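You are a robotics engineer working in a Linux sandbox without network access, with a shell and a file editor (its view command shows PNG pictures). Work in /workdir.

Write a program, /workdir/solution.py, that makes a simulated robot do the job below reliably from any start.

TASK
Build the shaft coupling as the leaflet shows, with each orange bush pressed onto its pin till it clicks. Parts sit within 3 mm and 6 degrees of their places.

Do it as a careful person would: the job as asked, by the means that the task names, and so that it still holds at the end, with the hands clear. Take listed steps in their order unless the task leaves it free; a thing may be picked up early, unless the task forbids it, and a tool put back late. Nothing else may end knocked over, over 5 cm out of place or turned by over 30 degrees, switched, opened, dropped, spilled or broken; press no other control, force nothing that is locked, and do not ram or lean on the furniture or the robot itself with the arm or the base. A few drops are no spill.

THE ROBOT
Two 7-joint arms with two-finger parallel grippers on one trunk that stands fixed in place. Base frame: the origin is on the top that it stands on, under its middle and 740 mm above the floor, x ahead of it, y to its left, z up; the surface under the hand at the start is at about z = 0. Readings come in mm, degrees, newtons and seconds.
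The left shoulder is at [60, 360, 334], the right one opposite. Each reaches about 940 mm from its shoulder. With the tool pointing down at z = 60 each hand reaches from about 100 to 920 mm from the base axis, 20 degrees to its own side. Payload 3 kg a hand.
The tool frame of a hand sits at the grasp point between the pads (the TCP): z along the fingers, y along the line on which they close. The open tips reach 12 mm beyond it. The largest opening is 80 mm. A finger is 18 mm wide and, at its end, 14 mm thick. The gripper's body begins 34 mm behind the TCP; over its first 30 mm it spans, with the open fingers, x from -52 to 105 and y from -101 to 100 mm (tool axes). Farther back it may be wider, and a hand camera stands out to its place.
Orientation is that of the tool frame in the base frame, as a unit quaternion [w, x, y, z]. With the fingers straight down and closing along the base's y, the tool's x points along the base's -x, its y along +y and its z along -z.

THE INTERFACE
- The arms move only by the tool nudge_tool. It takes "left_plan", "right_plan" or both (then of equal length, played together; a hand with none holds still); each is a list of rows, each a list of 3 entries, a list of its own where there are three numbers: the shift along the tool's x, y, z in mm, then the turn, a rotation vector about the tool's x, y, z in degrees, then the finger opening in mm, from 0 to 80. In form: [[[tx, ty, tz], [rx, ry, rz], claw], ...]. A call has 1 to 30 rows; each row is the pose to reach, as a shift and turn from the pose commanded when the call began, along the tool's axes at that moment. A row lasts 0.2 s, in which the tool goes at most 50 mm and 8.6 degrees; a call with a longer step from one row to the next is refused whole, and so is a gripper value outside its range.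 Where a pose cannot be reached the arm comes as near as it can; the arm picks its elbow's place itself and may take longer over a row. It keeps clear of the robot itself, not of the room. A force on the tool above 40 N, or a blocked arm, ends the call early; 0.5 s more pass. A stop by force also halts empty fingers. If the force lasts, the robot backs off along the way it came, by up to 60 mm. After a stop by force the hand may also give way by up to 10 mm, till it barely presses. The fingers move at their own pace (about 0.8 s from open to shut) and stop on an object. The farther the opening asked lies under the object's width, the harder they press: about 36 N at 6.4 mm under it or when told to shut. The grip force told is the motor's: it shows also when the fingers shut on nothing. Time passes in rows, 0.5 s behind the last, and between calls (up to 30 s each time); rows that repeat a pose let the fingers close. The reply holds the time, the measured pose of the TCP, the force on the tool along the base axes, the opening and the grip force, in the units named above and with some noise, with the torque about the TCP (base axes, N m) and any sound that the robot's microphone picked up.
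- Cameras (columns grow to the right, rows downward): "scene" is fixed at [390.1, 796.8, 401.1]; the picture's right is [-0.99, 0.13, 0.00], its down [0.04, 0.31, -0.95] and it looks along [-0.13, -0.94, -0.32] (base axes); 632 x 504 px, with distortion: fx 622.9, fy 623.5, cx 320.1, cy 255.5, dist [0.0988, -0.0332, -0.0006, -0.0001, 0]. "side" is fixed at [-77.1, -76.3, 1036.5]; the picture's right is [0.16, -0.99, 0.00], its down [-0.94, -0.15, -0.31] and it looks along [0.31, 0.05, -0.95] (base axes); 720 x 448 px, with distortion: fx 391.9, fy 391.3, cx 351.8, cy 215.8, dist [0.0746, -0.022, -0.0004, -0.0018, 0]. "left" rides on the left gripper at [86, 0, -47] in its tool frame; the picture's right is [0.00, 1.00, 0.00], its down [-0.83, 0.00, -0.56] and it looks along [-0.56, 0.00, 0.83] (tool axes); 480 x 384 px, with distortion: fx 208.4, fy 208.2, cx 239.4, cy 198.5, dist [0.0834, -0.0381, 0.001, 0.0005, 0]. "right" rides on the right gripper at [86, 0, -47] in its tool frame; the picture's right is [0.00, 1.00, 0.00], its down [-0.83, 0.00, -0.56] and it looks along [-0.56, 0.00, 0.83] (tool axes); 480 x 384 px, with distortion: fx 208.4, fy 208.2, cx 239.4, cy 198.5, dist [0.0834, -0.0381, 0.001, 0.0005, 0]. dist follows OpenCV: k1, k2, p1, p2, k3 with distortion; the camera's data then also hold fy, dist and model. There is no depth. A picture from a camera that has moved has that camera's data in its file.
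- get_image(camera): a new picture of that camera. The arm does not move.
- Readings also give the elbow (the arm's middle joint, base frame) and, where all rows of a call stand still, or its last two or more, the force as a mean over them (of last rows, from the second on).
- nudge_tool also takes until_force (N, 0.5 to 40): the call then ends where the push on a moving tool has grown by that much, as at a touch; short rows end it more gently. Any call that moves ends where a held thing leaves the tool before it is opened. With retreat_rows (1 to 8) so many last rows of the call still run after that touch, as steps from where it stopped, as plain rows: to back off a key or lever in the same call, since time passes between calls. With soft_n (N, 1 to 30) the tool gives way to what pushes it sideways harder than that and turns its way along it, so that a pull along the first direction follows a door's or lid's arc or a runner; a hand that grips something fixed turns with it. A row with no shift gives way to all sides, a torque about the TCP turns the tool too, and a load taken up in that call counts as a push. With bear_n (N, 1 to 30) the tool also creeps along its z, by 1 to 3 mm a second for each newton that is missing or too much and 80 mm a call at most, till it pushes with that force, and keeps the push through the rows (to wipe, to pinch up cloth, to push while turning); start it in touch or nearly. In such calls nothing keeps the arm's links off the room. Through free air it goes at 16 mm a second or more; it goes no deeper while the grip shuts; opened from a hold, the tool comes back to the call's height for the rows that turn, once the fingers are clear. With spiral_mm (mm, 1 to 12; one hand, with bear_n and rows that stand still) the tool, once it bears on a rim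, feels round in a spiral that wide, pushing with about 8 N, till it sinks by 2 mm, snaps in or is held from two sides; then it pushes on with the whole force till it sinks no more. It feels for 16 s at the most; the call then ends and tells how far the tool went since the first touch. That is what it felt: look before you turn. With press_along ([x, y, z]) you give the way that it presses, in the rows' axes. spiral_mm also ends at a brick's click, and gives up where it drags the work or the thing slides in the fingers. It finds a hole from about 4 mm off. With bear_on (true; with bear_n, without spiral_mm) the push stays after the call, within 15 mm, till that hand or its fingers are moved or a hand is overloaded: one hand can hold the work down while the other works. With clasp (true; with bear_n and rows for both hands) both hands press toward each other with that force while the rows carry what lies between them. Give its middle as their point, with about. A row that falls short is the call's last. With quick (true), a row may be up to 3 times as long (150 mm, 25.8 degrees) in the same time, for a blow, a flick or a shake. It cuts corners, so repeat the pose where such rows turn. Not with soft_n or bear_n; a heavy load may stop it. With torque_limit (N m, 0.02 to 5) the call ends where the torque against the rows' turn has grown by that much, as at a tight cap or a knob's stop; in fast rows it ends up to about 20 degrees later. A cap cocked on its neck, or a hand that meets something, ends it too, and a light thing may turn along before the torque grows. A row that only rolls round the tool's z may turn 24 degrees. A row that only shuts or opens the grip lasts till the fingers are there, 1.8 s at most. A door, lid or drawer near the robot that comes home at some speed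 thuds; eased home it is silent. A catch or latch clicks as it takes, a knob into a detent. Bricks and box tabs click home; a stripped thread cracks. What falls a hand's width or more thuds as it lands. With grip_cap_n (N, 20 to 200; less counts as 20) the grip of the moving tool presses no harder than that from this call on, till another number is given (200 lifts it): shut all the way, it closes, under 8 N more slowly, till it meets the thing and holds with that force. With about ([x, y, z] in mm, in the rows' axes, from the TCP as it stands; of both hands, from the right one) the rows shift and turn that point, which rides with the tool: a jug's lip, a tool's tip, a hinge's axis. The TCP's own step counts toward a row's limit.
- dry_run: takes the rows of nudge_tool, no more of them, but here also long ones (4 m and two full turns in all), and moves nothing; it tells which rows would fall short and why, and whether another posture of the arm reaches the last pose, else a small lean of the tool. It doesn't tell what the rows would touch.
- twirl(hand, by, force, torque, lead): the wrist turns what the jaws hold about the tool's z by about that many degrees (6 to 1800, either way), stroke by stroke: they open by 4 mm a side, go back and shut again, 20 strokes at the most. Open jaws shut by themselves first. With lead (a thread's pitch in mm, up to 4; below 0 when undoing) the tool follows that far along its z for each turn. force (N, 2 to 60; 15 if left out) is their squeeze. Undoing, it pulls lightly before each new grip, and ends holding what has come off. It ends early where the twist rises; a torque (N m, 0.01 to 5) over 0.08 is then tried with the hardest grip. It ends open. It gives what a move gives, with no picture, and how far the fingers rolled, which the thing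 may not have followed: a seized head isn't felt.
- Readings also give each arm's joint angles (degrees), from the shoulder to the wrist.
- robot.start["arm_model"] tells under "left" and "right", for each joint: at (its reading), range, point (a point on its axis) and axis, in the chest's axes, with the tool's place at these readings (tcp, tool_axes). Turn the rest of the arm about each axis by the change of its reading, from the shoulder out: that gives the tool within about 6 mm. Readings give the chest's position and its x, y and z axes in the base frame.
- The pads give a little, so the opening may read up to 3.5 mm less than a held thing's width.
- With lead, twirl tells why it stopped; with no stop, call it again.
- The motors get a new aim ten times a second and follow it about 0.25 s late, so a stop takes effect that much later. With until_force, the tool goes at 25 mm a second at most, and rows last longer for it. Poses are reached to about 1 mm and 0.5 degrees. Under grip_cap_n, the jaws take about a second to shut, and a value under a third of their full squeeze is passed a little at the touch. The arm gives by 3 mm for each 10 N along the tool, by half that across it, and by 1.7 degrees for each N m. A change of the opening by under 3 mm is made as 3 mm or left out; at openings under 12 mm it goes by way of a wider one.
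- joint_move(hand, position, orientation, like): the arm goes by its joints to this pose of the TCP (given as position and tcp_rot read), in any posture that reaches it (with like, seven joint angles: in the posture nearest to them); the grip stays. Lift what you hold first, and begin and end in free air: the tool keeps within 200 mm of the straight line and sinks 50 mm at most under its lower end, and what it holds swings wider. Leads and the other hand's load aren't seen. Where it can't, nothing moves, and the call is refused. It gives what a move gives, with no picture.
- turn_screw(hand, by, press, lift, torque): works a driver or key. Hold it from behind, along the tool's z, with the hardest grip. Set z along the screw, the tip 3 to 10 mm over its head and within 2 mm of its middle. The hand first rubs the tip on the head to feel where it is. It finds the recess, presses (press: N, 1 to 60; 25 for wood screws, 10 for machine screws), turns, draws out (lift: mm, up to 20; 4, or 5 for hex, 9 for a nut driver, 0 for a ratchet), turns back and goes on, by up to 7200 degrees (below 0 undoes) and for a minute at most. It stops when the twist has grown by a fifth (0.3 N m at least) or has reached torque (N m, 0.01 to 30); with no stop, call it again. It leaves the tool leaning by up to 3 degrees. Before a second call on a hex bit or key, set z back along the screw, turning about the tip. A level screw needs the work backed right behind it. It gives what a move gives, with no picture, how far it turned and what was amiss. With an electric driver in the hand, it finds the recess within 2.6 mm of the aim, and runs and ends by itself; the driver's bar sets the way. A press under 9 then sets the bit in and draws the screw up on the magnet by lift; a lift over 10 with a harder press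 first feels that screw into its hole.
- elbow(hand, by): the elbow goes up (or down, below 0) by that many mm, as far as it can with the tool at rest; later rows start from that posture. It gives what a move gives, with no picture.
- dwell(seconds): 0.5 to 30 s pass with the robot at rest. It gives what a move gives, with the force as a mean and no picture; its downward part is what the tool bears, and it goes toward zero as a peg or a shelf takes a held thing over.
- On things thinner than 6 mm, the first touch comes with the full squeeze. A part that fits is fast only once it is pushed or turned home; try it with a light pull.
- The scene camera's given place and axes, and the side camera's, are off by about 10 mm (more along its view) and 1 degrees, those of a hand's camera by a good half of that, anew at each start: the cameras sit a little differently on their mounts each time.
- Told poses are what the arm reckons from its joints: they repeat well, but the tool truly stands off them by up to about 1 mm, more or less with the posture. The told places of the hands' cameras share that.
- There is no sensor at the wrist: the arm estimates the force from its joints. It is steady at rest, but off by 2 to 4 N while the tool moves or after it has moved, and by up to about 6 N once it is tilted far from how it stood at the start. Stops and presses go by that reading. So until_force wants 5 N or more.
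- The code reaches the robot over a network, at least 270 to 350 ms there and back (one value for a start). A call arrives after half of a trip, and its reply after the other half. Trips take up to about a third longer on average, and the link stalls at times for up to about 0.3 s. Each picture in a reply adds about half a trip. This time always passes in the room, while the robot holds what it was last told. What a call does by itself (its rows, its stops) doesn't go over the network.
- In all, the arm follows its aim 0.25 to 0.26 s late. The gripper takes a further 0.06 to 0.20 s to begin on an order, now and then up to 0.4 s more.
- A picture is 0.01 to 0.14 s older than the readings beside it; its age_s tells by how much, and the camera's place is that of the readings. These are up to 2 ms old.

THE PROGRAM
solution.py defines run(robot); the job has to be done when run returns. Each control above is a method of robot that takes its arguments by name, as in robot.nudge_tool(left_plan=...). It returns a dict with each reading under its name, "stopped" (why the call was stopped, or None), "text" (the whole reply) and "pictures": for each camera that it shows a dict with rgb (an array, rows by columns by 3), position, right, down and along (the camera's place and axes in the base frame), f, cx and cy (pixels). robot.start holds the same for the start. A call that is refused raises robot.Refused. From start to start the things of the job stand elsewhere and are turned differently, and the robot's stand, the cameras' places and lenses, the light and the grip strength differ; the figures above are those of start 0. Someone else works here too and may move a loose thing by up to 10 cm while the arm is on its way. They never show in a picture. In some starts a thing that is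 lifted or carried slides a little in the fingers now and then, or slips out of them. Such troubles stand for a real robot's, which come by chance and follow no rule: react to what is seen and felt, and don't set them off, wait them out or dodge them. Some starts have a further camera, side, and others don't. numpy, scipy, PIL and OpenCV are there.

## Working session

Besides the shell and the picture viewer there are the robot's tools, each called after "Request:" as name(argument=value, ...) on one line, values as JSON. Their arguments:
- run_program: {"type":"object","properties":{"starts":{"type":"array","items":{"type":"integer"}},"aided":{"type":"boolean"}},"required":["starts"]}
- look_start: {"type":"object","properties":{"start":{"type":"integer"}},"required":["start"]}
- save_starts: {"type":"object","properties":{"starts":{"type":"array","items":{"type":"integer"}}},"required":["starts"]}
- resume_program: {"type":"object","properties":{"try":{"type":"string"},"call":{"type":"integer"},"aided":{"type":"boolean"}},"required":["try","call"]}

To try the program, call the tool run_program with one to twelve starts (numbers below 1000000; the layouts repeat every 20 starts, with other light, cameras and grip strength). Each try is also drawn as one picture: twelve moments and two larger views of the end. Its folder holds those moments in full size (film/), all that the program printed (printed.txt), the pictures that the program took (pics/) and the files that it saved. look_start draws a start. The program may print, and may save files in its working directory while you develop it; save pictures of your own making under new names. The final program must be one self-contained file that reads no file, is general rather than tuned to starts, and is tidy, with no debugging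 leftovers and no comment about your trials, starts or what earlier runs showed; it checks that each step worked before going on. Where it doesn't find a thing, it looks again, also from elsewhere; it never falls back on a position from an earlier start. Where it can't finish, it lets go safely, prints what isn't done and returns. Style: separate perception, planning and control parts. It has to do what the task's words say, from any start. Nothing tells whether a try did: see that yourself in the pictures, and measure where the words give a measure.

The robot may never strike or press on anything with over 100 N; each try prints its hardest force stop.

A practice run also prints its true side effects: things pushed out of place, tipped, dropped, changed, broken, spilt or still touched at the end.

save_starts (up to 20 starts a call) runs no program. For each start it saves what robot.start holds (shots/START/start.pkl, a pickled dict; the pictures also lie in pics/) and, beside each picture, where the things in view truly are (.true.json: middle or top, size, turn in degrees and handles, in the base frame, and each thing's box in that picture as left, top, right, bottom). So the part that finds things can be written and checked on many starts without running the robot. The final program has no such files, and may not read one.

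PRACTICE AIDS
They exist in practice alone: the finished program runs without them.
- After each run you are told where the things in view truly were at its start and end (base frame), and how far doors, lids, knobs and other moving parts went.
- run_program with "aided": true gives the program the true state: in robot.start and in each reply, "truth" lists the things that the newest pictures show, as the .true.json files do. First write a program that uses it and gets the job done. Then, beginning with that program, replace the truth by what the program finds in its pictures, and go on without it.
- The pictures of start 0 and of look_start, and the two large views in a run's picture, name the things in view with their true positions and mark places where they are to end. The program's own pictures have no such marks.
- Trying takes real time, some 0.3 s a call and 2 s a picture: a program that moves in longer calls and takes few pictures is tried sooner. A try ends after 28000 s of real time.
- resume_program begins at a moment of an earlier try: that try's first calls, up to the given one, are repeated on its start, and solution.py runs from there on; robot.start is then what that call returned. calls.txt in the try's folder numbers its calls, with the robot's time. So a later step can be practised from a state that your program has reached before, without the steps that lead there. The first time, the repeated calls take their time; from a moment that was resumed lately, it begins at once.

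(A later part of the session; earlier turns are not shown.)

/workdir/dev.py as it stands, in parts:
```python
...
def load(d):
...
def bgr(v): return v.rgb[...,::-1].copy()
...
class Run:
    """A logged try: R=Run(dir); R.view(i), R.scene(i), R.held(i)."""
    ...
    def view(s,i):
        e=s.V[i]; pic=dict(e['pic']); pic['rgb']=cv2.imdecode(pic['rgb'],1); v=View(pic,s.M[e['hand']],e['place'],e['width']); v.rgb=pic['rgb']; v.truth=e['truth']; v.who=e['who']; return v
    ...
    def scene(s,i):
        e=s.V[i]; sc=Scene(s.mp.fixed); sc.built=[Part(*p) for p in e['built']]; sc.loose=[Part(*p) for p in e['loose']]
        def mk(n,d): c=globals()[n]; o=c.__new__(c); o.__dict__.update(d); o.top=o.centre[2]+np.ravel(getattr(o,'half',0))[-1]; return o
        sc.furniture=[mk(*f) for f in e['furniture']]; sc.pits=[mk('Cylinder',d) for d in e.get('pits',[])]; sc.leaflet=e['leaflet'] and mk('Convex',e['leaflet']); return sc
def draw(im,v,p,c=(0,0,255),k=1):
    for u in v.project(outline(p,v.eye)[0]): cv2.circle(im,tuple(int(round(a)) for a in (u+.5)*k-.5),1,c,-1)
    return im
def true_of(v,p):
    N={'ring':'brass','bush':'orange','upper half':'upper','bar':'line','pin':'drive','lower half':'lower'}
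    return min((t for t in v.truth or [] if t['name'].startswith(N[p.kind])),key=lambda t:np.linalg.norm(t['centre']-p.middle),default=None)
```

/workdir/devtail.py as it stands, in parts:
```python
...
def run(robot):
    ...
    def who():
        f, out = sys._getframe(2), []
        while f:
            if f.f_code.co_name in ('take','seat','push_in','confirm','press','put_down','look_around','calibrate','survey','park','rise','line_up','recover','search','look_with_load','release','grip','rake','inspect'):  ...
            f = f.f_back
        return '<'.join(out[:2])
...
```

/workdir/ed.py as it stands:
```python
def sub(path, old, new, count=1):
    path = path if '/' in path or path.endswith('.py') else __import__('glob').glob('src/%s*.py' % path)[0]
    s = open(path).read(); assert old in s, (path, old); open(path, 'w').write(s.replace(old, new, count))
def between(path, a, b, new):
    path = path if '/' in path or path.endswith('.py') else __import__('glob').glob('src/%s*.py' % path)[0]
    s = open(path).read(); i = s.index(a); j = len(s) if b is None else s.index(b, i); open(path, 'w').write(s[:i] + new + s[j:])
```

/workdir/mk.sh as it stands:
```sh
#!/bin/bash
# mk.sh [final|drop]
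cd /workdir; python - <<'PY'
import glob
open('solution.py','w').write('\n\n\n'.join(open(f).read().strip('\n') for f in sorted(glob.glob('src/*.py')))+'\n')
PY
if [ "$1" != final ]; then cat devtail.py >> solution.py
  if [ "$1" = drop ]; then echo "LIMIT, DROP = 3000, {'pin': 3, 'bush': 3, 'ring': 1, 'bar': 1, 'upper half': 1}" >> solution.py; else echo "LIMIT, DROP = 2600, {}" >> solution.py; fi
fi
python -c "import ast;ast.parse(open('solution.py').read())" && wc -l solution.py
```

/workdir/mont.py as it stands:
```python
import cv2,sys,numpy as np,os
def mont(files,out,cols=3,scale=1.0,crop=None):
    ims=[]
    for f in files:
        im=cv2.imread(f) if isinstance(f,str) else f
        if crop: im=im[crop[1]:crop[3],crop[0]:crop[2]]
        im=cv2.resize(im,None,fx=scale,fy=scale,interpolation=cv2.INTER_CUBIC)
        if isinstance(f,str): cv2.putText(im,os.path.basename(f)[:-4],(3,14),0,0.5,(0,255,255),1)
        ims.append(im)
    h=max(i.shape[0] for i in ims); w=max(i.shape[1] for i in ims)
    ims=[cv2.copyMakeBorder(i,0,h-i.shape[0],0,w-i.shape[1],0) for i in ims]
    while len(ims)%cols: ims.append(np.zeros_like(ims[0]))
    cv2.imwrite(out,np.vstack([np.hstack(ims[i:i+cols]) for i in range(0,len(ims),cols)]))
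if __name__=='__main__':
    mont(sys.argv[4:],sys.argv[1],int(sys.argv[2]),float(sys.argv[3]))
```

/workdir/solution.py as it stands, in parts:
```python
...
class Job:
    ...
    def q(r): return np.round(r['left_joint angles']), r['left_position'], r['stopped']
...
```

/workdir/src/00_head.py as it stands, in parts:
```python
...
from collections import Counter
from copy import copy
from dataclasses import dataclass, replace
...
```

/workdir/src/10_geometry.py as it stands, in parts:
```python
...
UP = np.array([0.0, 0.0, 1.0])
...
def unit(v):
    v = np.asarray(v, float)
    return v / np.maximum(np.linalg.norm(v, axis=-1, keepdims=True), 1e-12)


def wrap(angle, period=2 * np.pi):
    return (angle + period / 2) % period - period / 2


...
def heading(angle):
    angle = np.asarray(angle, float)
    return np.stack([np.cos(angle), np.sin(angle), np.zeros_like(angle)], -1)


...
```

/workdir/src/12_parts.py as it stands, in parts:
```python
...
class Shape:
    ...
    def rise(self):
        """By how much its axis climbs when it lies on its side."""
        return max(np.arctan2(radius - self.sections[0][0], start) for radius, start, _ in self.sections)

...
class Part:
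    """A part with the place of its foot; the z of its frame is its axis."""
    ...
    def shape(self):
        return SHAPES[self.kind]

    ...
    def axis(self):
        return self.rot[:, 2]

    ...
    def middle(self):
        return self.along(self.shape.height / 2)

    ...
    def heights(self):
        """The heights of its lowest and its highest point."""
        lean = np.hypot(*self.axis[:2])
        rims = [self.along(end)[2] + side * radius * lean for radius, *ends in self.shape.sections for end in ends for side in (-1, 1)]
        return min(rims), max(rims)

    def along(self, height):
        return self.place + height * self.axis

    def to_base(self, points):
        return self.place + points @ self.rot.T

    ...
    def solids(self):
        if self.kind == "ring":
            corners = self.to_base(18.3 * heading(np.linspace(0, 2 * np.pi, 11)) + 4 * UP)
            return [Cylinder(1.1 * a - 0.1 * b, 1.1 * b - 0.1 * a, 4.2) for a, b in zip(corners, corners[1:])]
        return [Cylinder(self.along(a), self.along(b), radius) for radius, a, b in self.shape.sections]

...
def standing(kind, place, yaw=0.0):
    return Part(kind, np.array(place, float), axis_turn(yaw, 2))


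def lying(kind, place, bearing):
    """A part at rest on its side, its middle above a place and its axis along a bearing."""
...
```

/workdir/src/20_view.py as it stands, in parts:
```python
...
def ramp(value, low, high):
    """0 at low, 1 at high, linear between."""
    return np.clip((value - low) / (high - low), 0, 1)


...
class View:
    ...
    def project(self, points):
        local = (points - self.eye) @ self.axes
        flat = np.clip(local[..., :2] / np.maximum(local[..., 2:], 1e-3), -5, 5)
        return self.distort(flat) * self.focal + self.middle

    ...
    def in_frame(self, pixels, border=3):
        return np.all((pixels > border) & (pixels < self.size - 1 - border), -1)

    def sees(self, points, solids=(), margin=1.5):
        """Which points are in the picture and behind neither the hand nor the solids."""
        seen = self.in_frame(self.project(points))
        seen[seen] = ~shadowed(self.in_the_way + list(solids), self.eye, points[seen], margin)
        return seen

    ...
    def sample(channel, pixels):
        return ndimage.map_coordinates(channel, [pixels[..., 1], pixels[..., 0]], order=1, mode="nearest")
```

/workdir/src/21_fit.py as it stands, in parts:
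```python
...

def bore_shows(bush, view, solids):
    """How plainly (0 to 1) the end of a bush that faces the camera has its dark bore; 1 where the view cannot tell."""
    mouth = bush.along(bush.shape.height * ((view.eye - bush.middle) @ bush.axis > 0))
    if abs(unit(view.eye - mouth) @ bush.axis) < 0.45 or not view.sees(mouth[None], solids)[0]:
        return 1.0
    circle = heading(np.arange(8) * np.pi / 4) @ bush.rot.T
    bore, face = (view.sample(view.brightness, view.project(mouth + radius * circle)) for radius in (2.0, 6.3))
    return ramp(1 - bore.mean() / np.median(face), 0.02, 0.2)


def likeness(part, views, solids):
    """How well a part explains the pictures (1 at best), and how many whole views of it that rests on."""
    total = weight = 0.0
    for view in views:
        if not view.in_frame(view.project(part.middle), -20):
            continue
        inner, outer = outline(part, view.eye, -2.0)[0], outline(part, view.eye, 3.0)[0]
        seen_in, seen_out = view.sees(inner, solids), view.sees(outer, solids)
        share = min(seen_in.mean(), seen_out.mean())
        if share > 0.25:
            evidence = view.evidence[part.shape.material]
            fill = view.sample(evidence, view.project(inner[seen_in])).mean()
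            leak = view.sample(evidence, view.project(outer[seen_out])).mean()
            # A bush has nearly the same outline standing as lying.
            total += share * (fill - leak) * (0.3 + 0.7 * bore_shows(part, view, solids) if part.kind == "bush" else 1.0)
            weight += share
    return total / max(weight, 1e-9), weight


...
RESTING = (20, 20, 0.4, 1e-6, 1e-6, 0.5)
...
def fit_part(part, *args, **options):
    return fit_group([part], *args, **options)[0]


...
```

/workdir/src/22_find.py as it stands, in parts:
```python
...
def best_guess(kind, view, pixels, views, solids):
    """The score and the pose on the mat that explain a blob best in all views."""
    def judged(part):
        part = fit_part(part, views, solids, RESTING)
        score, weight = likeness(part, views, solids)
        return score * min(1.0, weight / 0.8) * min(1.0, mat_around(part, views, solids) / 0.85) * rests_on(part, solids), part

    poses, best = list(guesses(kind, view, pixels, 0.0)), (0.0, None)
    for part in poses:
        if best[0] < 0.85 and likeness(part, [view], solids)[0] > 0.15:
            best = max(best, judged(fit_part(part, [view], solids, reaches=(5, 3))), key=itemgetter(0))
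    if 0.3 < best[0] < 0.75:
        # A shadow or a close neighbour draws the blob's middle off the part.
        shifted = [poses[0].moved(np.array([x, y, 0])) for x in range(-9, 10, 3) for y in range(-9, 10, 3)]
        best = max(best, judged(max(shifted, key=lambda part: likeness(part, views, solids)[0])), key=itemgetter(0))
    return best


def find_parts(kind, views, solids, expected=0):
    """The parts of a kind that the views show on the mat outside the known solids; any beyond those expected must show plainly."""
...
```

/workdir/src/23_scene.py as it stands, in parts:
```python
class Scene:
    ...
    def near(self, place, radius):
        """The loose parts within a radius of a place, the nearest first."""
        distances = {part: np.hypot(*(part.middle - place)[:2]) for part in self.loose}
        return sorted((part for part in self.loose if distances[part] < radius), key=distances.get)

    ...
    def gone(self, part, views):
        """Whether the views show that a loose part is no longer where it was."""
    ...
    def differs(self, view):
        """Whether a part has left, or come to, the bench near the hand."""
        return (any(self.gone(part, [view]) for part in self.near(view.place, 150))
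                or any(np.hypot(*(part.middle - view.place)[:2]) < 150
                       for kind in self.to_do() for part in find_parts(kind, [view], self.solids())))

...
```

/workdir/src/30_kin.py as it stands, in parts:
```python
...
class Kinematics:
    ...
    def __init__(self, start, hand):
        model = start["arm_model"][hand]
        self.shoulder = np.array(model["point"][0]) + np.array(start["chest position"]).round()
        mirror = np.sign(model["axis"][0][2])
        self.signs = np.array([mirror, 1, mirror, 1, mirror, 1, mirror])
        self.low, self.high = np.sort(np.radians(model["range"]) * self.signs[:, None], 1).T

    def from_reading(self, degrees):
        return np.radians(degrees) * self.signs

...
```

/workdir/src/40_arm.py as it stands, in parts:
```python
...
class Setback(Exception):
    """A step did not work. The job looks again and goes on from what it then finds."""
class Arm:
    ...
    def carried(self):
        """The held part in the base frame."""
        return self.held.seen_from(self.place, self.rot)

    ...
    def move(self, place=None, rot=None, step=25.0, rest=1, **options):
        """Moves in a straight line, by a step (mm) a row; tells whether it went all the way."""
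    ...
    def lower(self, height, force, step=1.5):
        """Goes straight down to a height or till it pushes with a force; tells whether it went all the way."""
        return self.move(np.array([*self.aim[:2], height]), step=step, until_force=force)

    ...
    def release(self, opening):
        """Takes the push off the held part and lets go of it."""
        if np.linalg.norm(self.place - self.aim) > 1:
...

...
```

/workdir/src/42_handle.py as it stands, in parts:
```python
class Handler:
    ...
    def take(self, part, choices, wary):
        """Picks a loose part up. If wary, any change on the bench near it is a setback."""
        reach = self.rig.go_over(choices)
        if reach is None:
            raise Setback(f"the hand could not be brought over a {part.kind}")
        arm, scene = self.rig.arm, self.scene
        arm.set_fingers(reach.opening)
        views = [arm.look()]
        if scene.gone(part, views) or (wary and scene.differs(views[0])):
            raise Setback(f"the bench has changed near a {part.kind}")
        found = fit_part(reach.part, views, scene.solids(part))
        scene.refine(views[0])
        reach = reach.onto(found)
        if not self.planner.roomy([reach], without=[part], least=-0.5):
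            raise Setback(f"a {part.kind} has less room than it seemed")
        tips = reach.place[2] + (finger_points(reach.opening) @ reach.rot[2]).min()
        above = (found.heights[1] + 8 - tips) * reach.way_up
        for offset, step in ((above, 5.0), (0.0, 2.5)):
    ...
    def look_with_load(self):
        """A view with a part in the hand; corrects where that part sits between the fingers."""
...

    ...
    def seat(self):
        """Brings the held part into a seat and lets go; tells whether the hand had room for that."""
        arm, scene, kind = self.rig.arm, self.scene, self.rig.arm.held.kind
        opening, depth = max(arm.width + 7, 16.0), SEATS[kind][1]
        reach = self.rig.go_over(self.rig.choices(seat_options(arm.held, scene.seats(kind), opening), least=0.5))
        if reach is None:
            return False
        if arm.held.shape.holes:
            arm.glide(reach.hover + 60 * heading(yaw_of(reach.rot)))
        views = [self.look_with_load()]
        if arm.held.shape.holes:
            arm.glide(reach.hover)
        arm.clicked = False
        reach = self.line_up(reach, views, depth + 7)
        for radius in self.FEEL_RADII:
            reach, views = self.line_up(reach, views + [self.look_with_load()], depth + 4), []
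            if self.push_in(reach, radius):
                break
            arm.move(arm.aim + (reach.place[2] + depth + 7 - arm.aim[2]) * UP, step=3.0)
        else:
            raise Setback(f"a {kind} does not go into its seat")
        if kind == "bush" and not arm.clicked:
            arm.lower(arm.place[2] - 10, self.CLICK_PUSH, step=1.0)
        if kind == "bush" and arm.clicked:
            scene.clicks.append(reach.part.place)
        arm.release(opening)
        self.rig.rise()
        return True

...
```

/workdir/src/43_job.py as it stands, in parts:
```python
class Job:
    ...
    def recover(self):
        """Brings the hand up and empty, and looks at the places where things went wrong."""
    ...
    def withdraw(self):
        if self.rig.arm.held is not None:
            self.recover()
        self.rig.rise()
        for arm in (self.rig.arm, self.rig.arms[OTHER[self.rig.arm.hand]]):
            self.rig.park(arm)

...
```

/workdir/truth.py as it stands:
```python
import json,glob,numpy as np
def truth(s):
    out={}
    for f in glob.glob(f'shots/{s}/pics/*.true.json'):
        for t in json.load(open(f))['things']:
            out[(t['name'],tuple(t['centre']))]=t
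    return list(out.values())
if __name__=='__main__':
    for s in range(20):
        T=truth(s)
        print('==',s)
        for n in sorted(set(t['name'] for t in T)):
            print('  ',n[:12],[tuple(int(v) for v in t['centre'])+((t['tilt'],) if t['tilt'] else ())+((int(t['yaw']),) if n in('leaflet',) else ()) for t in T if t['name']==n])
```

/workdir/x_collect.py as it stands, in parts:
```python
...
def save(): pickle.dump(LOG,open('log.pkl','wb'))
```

```bash
cd /workdir; cat > t39.py <<'E'
from dev import *
import re
ims=[]
for d,call in (('020_start86',721),('020_start86',877),('020_start88',557),('020_start92',572),('020_start95',880),('020_start86',608)):
    R=Run(d)
    idx=[i for i,e in enumerate(R.V) if e['n']<call and e['who'].startswith('take')][-3:]
    sc=R.scene(idx[0]); v=R.view(idx[-1])
    p=min([q for q in sc.loose if q.kind=='bush'],key=lambda q:np.linalg.norm(q.middle-v.place))
    # views in which it was found
    k=idx[0]
    while k>0 and any(np.linalg.norm(Part(*q).middle-p.middle)<3 for q in R.V[k-1]['loose']): k-=1
    print(d,call,idx,'first in scene at view',k,p.middle,p.axis,true_of(v,p))
    for i in [k-3,k-2,k-1]+idx:
        v=R.view(i); u=v.project(p.middle); K=4
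        im=cv2.resize(bgr(v),None,fx=K,fy=K,interpolation=cv2.INTER_CUBIC); draw(im,v,p,(255,0,0),K)
        x,y=(u*K).astype(int); im=cv2.copyMakeBorder(im,400,400,400,400,0)
        ims.append(im[y+400-90:y+400+90,x+400-90:x+400+90] if v.in_frame(u) else np.zeros((180,180,3),np.uint8))
cv2.imwrite('v/a.png',np.vstack([np.hstack(ims[i:i+6]) for i in range(0,len(ims),6)]))
E
python t39.py
```

```text
020_start86 721 [197, 198, 199] first in scene at view 193 [180.7  -16.78   9.51] [-0.88  0.47 -0.  ] {'name': 'orange bush', 'centre': [181.0, -16.0, 9.0], 'size': [19.0, 19.0, 18.0], 'yaw': -29.0, 'tilt': 90, 'foot_top_z': [-4.0, 23.0]}
020_start86 877 [236, 237, 238] first in scene at view 232 [178.62 211.09   9.51] [-0.1   0.99  0.  ] {'name': 'orange bush', 'centre': [179.0, 211.0, 10.0], 'size': [19.0, 19.0, 18.0], 'yaw': -88.0, 'tilt': 90, 'foot_top_z': [0.0, 20.0]}
020_start88 557 [157, 158, 159] first in scene at view 117 [248.29  -4.08   9.42] [-0.95 -0.32  0.  ] {'name': 'orange bush', 'centre': [249.0, -5.0, 10.0], 'size': [19.0, 19.0, 18.0], 'yaw': -159.0, 'tilt': 90, 'foot_top_z': [-2.0, 22.0]}
020_start92 572 [160, 161, 162] first in scene at view 156 [ 310.97 -195.27    9.5 ] [-0.9  -0.43  0.  ] {'name': 'orange bush', 'centre': [312.0, -196.0, 10.0], 'size': [19.0, 19.0, 18.0], 'yaw': 27.0, 'tilt': 90, 'foot_top_z': [-3.0, 22.0]}
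020_start95 880 [241, 242, 243] first in scene at view 229 [421.05 252.53   9.49] [-0.33  0.94  0.  ] {'name': 'orange bush', 'centre': [420.0, 251.0, 10.0], 'size': [19.0, 19.0, 18.0], 'yaw': 109.0, 'tilt': 90, 'foot_top_z': [-4.0, 23.0]}
020_start86 608 [169, 170, 171] first in scene at view 20 [308.38   3.64   9.48] [-0.98 -0.22 -0.  ] {'name': 'orange bush', 'centre': [309.0, 5.0, 9.0], 'size': [19.0, 19.0, 18.0], 'yaw': 101.0, 'tilt': 0, 'foot_top_z': [0.0, 18.0]}
```

View /workdir/v/a.png

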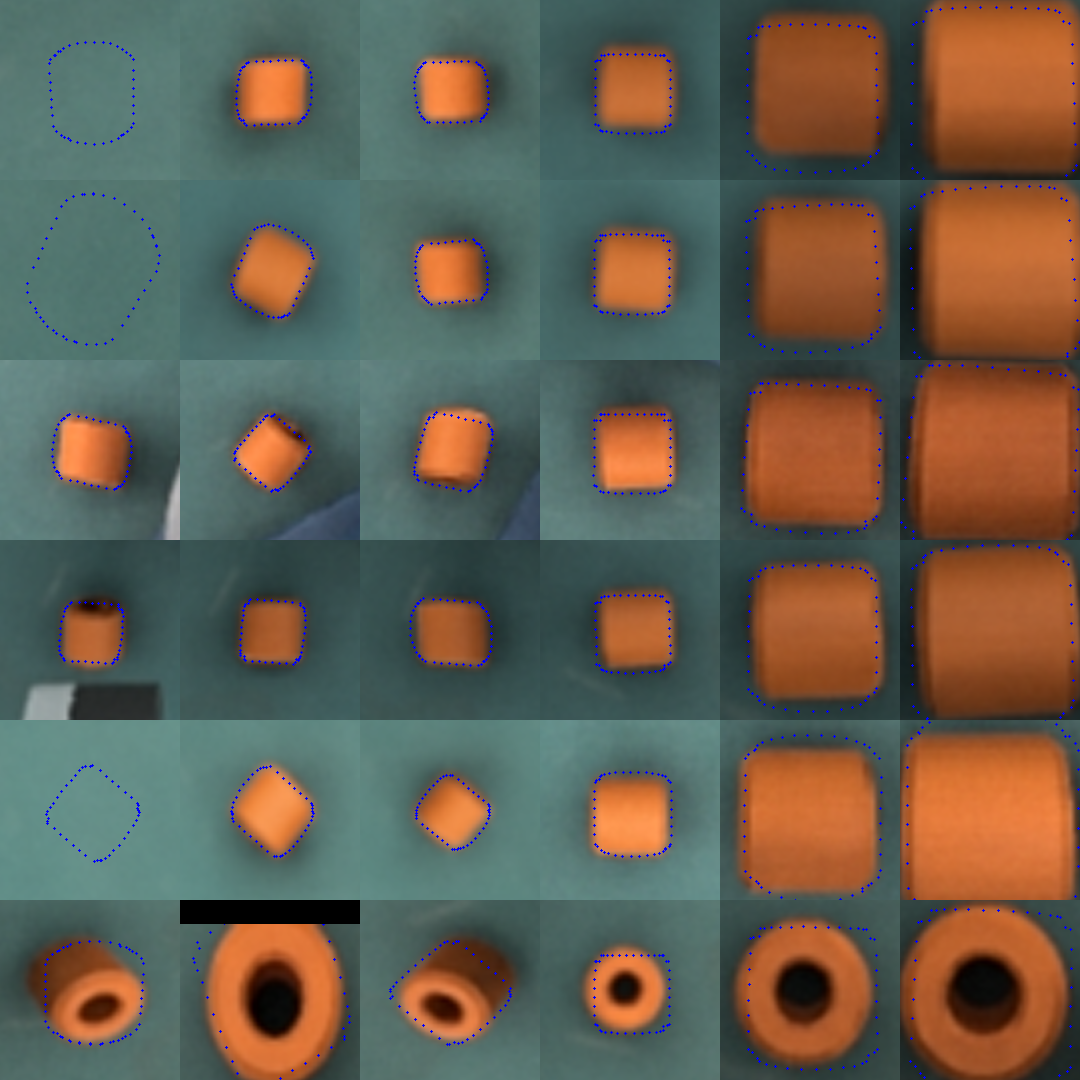

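```bash
cd /workdir; cat > t40.py <<'E'
from dev import *
def stats(bush, view):
    towards = (view.eye - bush.middle) @ bush.rot
    radial = heading(np.arctan2(towards[1], towards[0]) + np.radians([-48, -24, 0, 24, 48]))
    pts = bush.to_base(bush.shape.radius * radial[:, None] + np.linspace(3, 15, 5)[:, None] * UP)
    b = view.sample(view.brightness, view.project(pts))
    return b.std(1).mean() / b.mean(), b.std(0).mean() / b.mean(), abs(unit(towards)[2])
rows=[]
for d in sorted(glob.glob('runs/020*')+glob.glob('runs/019_start77')):
    R=Run(d); seen=Counter()
    for i,e in enumerate(R.V):
        if e['held'] or i<20: continue
        T=[t for t in e['truth'] or [] if t['name'].startswith('orange') and t['centre'][2]<11]
        T=[t for t in T if seen[tuple(t['centre'])]<(14 if t['tilt']>80 else 3)]
        if not T: continue
        v=R.view(i); sc=R.scene(i)
        for t in T:
            c=np.array([*t['centre'][:2],0.]); S=sc.solids(*sc.near(c,12))
            if np.linalg.norm(v.eye-c)>400: continue
            ly=t['tilt']>80
            tp=lying('bush',c,np.radians(t['yaw']+90)) if ly else standing('bush',c)
            tp=fit_part(tp,[v],S,RESTING); s,w=likeness(tp,[v],S)
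            if w<0.9 or s<0.4: continue
            seen[tuple(t['centre'])]+=1
            if ly:
                wp=fit_part(lying('bush',c,np.radians(t['yaw'])),[v],S,RESTING)
                rows.append((0,*stats(tp,v),s,np.linalg.norm(v.eye-c),int(d[-2:]),i)); rows.append((1,*stats(wp,v),likeness(wp,[v],S)[0],np.linalg.norm(v.eye-c),int(d[-2:]),i))
            else:
                rows.append((3,*stats(tp,v),s,np.linalg.norm(v.eye-c),int(d[-2:]),i))
                for b in (0,45,90,135):
                    wp=fit_part(lying('bush',c,np.radians(b)),[v],S,RESTING); rows.append((2,*stats(wp,v),likeness(wp,[v],S)[0],np.linalg.norm(v.eye-c),int(d[-2:]),i))
A=np.array(rows); np.save('v/shade.npy',A)
np.set_printoptions(precision=3)
for k,n in enumerate(('right lying','90 off','standing as lying','right standing')):
    for lo,hi in ((0,0.25),(0.25,0.45),(0.45,0.75),(0.75,1)):
        B=A[(A[:,0]==k)&(A[:,3]>=lo)&(A[:,3]<hi)]
        if len(B): print(n,lo,hi,len(B),'a',np.percentile(B[:,1],[2,10,50,90,98]),'a-c',np.percentile(B[:,1]-B[:,2],[2,10,50,90,98]),'like',np.percentile(B[:,4],[10,50,90]))
E
time python t40.py
```

```text
right lying 0 0.25 128 a [0.006 0.009 0.015 0.037 0.247] a-c [-0.235 -0.164 -0.086 -0.049 -0.035] like [0.954 1.    1.   ]
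right lying 0.25 0.45 61 a [0.013 0.016 0.026 0.205 0.241] a-c [-0.29  -0.154 -0.06  -0.025  0.013] like [0.956 1.    1.   ]
right lying 0.45 0.75 30 a [0.018 0.021 0.025 0.035 0.057] a-c [-0.197 -0.144 -0.073 -0.049 -0.033] like [0.954 1.    1.   ]
right lying 0.75 1 14 a [0.028 0.031 0.043 0.055 0.066] a-c [-0.134 -0.12  -0.083 -0.028 -0.019] like [0.724 1.    1.   ]
90 off 0 0.25 128 a [0.031 0.041 0.064 0.121 0.206] a-c [-0.239 -0.161 -0.071  0.031  0.081] like [0.95  0.995 1.   ]
90 off 0.25 0.45 62 a [0.045 0.054 0.102 0.204 0.224] a-c [-0.169 -0.091  0.011  0.067  0.117] like [0.871 0.998 1.   ]
90 off 0.45 0.75 37 a [0.153 0.178 0.216 0.275 0.322] a-c [-0.067 -0.035  0.079  0.184  0.239] like [0.245 0.278 0.951]
90 off 0.75 1 6 a [0.142 0.16  0.203 0.251 0.258] a-c [0.033 0.036 0.072 0.107 0.112] like [0.266 0.271 0.287]
standing as lying 0 0.25 412 a [0.132 0.17  0.216 0.254 0.279] a-c [-0.164 -0.134 -0.072 -0.033 -0.012] like [0.887 0.963 0.994]
standing as lying 0.25 0.45 194 a [0.159 0.183 0.214 0.246 0.263] a-c [-0.158 -0.106 -0.052 -0.02  -0.009] like [0.801 0.972 0.994]
standing as lying 0.45 0.75 190 a [0.13  0.156 0.193 0.224 0.253] a-c [-0.148 -0.104 -0.039 -0.008  0.006] like [0.261 0.297 0.907]
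standing as lying 0.75 1 28 a [0.072 0.118 0.161 0.213 0.244] a-c [-0.136 -0.072 -0.013  0.005  0.009] like [0.262 0.299 0.39 ]
right standing 0.25 0.45 2 a [0.117 0.118 0.122 0.126 0.126] a-c [-0.043 -0.035  0.005  0.045  0.054] like [0.81  0.894 0.978]
right standing 0.45 0.75 35 a [0.047 0.073 0.122 0.146 0.169] a-c [-0.059 -0.038  0.032  0.066  0.082] like [0.973 0.999 1.   ]
right standing 0.75 1 169 a [0.083 0.117 0.148 0.195 0.227] a-c [-0.075 -0.027  0.063  0.124  0.139] like [0.997 1.    1.   ]
real	0m18.373s
user	0m18.248s
sys	0m0.517s
```

```bash
cd /workdir; for P in "36 3.5" "28 3.5" "28 3"; do set -- $P; sed -e "s/np.radians(\[-48, -24, 0, 24, 48\])/np.radians(np.linspace(-$1,$1,5))/; s/np.linspace(3, 15, 5)/np.linspace($2,18-$2,5)/; s/'a-c',np.percentile(B\[:,1\]-B\[:,2\]/'a\/c',np.percentile(B[:,1]\/B[:,2]/; s/,'like',np.percentile(B\[:,4\],\[10,50,90\])//; s/((0,0.25),(0.25,0.45),(0.45,0.75),(0.75,1))/((0,0.25),(0.25,0.45),(0.45,1))/; s/if w<0.9 or/if w<0.99 or/" t40.py > t41.py; echo $P; python t41.py | grep -v "right standing"; done; python - <<'E'
import numpy as np
A=np.load('/workdir/v/shade.npy'); np.set_printoptions(precision=2,suppress=True)
print(A[(A[:,0]==0)&(A[:,1]>0.06)])
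E
```

```text
36 3.5
right lying 0 0.25 125 a [0.004 0.005 0.01  0.021 0.24 ] a/c [0.034 0.059 0.129 0.426 0.943]
right lying 0.25 0.45 61 a [0.006 0.008 0.013 0.213 0.243] a/c [0.06  0.124 0.311 0.965 1.04 ]
right lying 0.45 1 42 a [0.009 0.011 0.017 0.038 0.051] a/c [0.11  0.148 0.276 0.571 1.05 ]
90 off 0 0.25 129 a [0.018 0.029 0.051 0.121 0.226] a/c [ 0.184  0.326  0.817  4.29  10.803]
90 off 0.25 0.45 58 a [0.028 0.035 0.082 0.198 0.241] a/c [0.451 0.534 3.009 7.235 8.679]
90 off 0.45 1 41 a [0.104 0.15  0.223 0.271 0.35 ] a/c [0.877 0.962 2.947 5.886 7.59 ]
standing as lying 0 0.25 411 a [0.126 0.177 0.23  0.276 0.302] a/c [0.444 0.604 0.891 0.989 1.024]
standing as lying 0.25 0.45 195 a [0.142 0.197 0.226 0.261 0.282] a/c [0.48  0.676 0.948 1.011 1.04 ]
standing as lying 0.45 1 218 a [0.105 0.143 0.199 0.244 0.267] a/c [0.531 0.697 0.93  0.999 1.039]
28 3.5
right lying 0 0.25 125 a [0.003 0.004 0.009 0.02  0.275] a/c [0.042 0.071 0.178 0.651 1.102]
right lying 0.25 0.45 61 a [0.004 0.006 0.012 0.219 0.286] a/c [0.07  0.149 0.412 1.397 1.766]
right lying 0.45 1 42 a [0.008 0.01  0.017 0.037 0.052] a/c [0.148 0.167 0.356 0.96  1.67 ]
90 off 0 0.25 129 a [0.016 0.03  0.049 0.129 0.258] a/c [ 0.209  0.423  2.191  8.04  14.368]
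90 off 0.25 0.45 58 a [0.03  0.037 0.086 0.227 0.31 ] a/c [ 0.471  0.828  5.045 11.122 13.471]
90 off 0.45 1 41 a [0.106 0.152 0.231 0.293 0.368] a/c [ 0.933  1.32   4.585 11.227 12.564]
standing as lying 0 0.25 411 a [0.104 0.162 0.26  0.313 0.375] a/c [0.391 0.581 1.004 1.316 1.422]
standing as lying 0.25 0.45 195 a [0.13  0.194 0.266 0.314 0.332] a/c [0.489 0.683 1.197 1.396 1.474]
standing as lying 0.45 1 218 a [0.113 0.152 0.233 0.29  0.315] a/c [0.491 0.735 1.157 1.353 1.448]
28 3
right lying 0 0.25 125 a [0.004 0.006 0.012 0.026 0.277] a/c [0.054 0.086 0.265 0.937 1.358]
right lying 0.25 0.45 61 a [0.007 0.011 0.021 0.236 0.294] a/c [0.09  0.161 0.734 1.873 2.496]
right lying 0.45 1 42 a [0.015 0.016 0.023 0.047 0.063] a/c [0.192 0.243 0.497 1.542 2.174]
90 off 0 0.25 129 a [0.023 0.037 0.061 0.145 0.257] a/c [ 0.248  0.5    2.718  8.691 15.66 ]
90 off 0.25 0.45 58 a [0.043 0.057 0.114 0.244 0.305] a/c [ 0.602  0.976  6.031 13.032 15.398]
90 off 0.45 1 41 a [0.144 0.191 0.254 0.315 0.383] a/c [ 1.039  1.58   5.175 12.53  15.844]
standing as lying 0 0.25 411 a [0.109 0.168 0.263 0.314 0.367] a/c [0.415 0.602 1.046 1.383 1.469]
standing as lying 0.25 0.45 195 a [0.143 0.208 0.269 0.313 0.332] a/c [0.509 0.731 1.272 1.468 1.554]
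standing as lying 0.45 1 218 a [0.12  0.158 0.238 0.292 0.314] a/c [0.531 0.788 1.276 1.483 1.544]
[[  0.     0.06   0.06   0.82   1.   110.13  77.   208.  ]
 [  0.     0.08   0.04   0.31   0.79 298.33  86.   140.  ]
 [  0.     0.28   0.25   0.06   0.99 285.76  86.   207.  ]
 [  0.     0.23   0.18   0.09   0.89 288.03  86.   208.  ]
 [  0.     0.26   0.23   0.32   0.95 205.09  86.   209.  ]
 [  0.     0.27   0.21   0.3    0.99 282.03  88.   167.  ]
 [  0.     0.3    0.21   0.28   0.92 280.48  88.   168.  ]
 [  0.     0.28   0.25   0.2    0.99 202.68  88.   169.  ]
 [  0.     0.22   0.23   0.14   0.99 119.16  88.   170.  ]
 [  0.     0.24   0.13   0.32   0.98 104.59  88.   171.  ]
 [  0.     0.31   0.2    0.25   0.96 278.26  88.   173.  ]
 [  0.     0.33   0.29   0.22   0.97 202.84  88.   175.  ]
 [  0.     0.27   0.18   0.3    0.98 269.91  91.   192.  ]
 [  0.     0.28   0.21   0.27   0.96 269.02  91.   193.  ]
 [  0.     0.32   0.33   0.16   1.   190.47  91.   194.  ]
 [  0.     0.17   0.3    0.22   0.97 108.61  91.   195.  ]
 [  0.     0.07   0.03   0.94   0.69 116.33  95.   248.  ]]
```

```bash
cd /workdir; cat > t42.py <<'E'
from dev import *
from itertools import groupby
C=Counter(); bad=[]
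for d in sorted(glob.glob('runs/020*')+glob.glob('runs/019_start77')):
    R=Run(d); groups=[]
    for i,e in enumerate(R.V):
        if e['who'].startswith('look_around'):
            if groups and groups[-1][-1]==i-1 and len(groups[-1])<3 and len(e['loose'])==len(R.V[i-1]['loose']): groups[-1].append(i)
            else: groups.append([i])
    seen=Counter()
    for g in groups:
        T={tuple(t['centre']):t for i in g for t in R.V[i]['truth'] or [] if t['name'].startswith('orange') and t['centre'][2]<11}
        L=[c for c,t in T.items() if 80<t['tilt']<100 and seen[c]<3]
        if not L or len(g)<2: continue
        V=[R.view(i) for i in g]; sc=R.scene(g[-1]); sc.loose=[p for p in sc.loose if p.kind!='bush' or not p.middle[2]<12]
        F=find_parts('bush',V,sc.solids(),6)
        for c,t in T.items():
            ly=80<t['tilt']<100; near=min(np.hypot(*(v.eye-c)[:2]) for v in V)<200
            if not near: continue
            seen[c]+=1
            f=[p for p in F if np.linalg.norm(p.middle-c)<6]
            r='none' if not f else ('up' if f[0].upright else 'lying %d'%(30*round(abs(wrap(np.degrees(np.arctan2(f[0].axis[1],f[0].axis[0]))-t['yaw']-90,180))/30) if ly else 0))
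            C[('lying' if ly else 'up',r)]+=1
            if r not in (('lying 0',) if ly else ('up',)): bad.append((d[-2:],g,c,ly,r))
print(C); print(*bad[:25],sep='\n')
E
time python t42.py
python - <<'E'
from ed import *
between('21','def bore_shows','def likeness','''def bush_detail(bush, view, solids):
    """How well (0 to 1) a view bears out a bush's axis, which its outline hardly shows.

    An end that faces the camera has the dark bore in it, and a side is evenly lit along the axis.
    """
    towards = unit(view.eye - bush.middle) @ bush.rot
    mouth = bush.along(bush.shape.height * (towards[2] > 0))
    if abs(unit(view.eye - mouth) @ bush.axis) >= 0.45 and view.sees(mouth[None], solids)[0]:
        circle = heading(np.arange(8) * np.pi / 4) @ bush.rot.T
        bore, face = (view.sample(view.brightness, view.project(mouth + radius * circle)) for radius in (2.0, 6.3))
        return ramp(1 - bore.mean() / np.median(face), 0.02, 0.2)
    around = heading(np.arctan2(towards[1], towards[0]) + np.linspace(-0.55, 0.55, 5))
    side = bush.to_base(bush.shape.radius * around[:, None] + np.linspace(3.5, 14.5, 5)[:, None] * UP)
    if bush.upright or not view.sees(side.reshape(-1, 3), solids).all():
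        return 1.0
    shades = view.sample(view.brightness, view.project(side))
    return ramp(shades.std(1).mean() / shades.mean(), 0.13, 0.01)


''')
sub('21','''            # A bush has nearly the same outline standing as lying.
''','')
sub('21','bore_shows(part','bush_detail(part')
sub('22','if best[0] < 0.85 and likeness','if not (best[0] > 0.85 and best[1].upright) and likeness')
E
time python t42.py
```

```text
Counter({('up', 'up'): 37, ('lying', 'lying 0'): 32, ('lying', 'lying 90'): 12, ('lying', 'none'): 8, ('up', 'none'): 5, ('lying', 'lying 30'): 3, ('up', 'lying 0'): 2, ('lying', 'lying 60'): 1})
('77', [117, 118, 119], (386.0, 500.0, 9.0), True, 'lying 60')
('77', [223, 224, 225], (182.0, -113.0, 9.0), True, 'lying 90')
('77', [229, 230, 231], (182.0, -114.0, 9.0), True, 'lying 90')
('77', [240, 241, 242], (181.0, -113.0, 9.0), True, 'lying 90')
('86', [137, 138, 139], (226.0, 57.0, 9.0), True, 'none')
('86', [137, 138, 139], (188.0, 51.0, 9.0), False, 'none')
('86', [137, 138, 139], (206.0, 66.0, 9.0), False, 'none')
('86', [140, 141, 142], (226.0, 57.0, 9.0), True, 'none')
('86', [140, 141, 142], (188.0, 51.0, 9.0), False, 'none')
('86', [140, 141, 142], (206.0, 66.0, 9.0), False, 'none')
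('86', [143, 144, 145], (226.0, 57.0, 9.0), True, 'none')
('86', [143, 144, 145], (188.0, 51.0, 9.0), False, 'none')
('86', [191, 192], (181.0, -16.0, 9.0), True, 'lying 90')
('86', [230, 231], (179.0, 211.0, 10.0), True, 'lying 90')
('86', [233, 234, 235], (179.0, 211.0, 10.0), True, 'lying 30')
('88', [114, 115, 116], (249.0, -5.0, 10.0), True, 'lying 90')
('88', [144, 145, 146], (249.0, -5.0, 10.0), True, 'lying 90')
('88', [154, 155, 156], (249.0, -5.0, 10.0), True, 'lying 30')
('91', [115, 116, 117], (305.0, -145.0, 9.0), False, 'lying 0')
('91', [115, 116, 117], (276.0, -72.0, 9.0), False, 'lying 0')
('91', [166, 167, 168], (67.0, -34.0, 10.0), True, 'lying 90')
('92', [153, 154, 155], (312.0, -196.0, 10.0), True, 'lying 90')
('95', [146, 147, 148], (145.0, 359.0, -730.0), True, 'none')
('95', [149, 150, 151], (145.0, 359.0, -730.0), True, 'none')
('95', [158, 159, 160], (145.0, 359.0, -730.0), True, 'none')
Counter({('lying', 'lying 0'): 47, ('up', 'up'): 38, ('lying', 'none'): 8, ('up', 'none'): 6, ('lying', 'lying 90'): 1})
('86', [137, 138, 139], (226.0, 57.0, 9.0), True, 'none')
('86', [137, 138, 139], (188.0, 51.0, 9.0), False, 'none')
('86', [137, 138, 139], (206.0, 66.0, 9.0), False, 'none')
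('86', [140, 141, 142], (226.0, 57.0, 9.0), True, 'none')
('86', [140, 141, 142], (188.0, 51.0, 9.0), False, 'none')
('86', [140, 141, 142], (206.0, 66.0, 9.0), False, 'none')
('86', [143, 144, 145], (226.0, 57.0, 9.0), True, 'none')
('86', [143, 144, 145], (188.0, 51.0, 9.0), False, 'none')
('86', [143, 144, 145], (206.0, 66.0, 9.0), False, 'none')
('95', [146, 147, 148], (145.0, 359.0, -730.0), True, 'none')
('95', [149, 150, 151], (145.0, 359.0, -730.0), True, 'none')
('95', [158, 159, 160], (145.0, 359.0, -730.0), True, 'none')
('95', [194, 195, 196], (145.0, 359.0, -730.0), True, 'none')
('95', [194, 195, 196], (367.0, 187.0, 9.0), True, 'lying 90')
('95', [221, 222], (367.0, 187.0, 9.0), True, 'none')
real	0m8.438s
user	0m8.487s
sys	0m0.263s

real	0m11.548s
user	0m11.623s
sys	0m0.233s
```

```bash
cd /workdir; python - <<'E'
from ed import *
sub('30','''self.signs[:, None], 1).T
''','''self.signs[:, None], 1).T
        # The wrist is not to fold over: joint moves find no way back from there.
        self.low[4], self.high[4], self.low[5] = np.radians([-110, 110, -12])
''')
sub('42','''        if scene.gone(part, views) or (wary and scene.differs(views[0])):
            raise''','''        if scene.gone(part, views):
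            scene.loose.remove(part)
            raise Setback(f"a {part.kind} is not where it was")
        if wary and scene.differs(views[0]):
            raise''')
between('42','''        self.look_with_load()
        floor =''',None,'''        self.look_with_load()
        self.let_go(reach.opening)
        return reach.part.middle

    def let_go(self, opening):
        """Lowers the held part right under the hand till it rests, opens and goes back up."""
        arm = self.rig.arm
        top, floor = arm.aim, arm.place[2] - arm.carried.heights[0]
        if arm.lower(floor + 8, self.TOUCH, step=5.0):
            arm.lower(floor - 1.5, 5.0, step=1.0)
        arm.release(opening)
        arm.move(top, step=15.0)
''')
sub('43','''        if self.rig.arm.held is not None:
            self.recover()
        self.rig.rise()
''','''        """Empties the hand and parks both arms."""
        if self.rig.arm.held is not None:
            self.recover()
        with suppress(Setback):
            if self.rig.arm.held is not None:
                self.handler.let_go(min(self.rig.arm.width + 10, 80.0))
        self.rig.rise()
''')
sub('00','from copy','from contextlib import suppress\nfrom copy')
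E
grep -n "rest_options" src/*; sed -i "s/'rake','inspect'/'let_go'/" devtail.py; ./mk.sh; python t10.py 2>&1 | tail -15
```

```text
src/34_grasp.py:172:def rest_options(held, taken_by, spots, opening):
src/42_handle.py:133:        choices = self.rig.choices(rest_options(arm.held, arm.taken_by, spots, opening))
2337 solution.py
5 11s 
6 15s 
7 12s 
8 12s 
9 10s 
10 20s 
11 9s 
12 9s 
13 11s 
14 13s 
15 16s 
16 23s  | bush [ 108 -246] n=2400 l 7.3 p30s STAND z19
17 13s 
18 14s 
19 13s 
```

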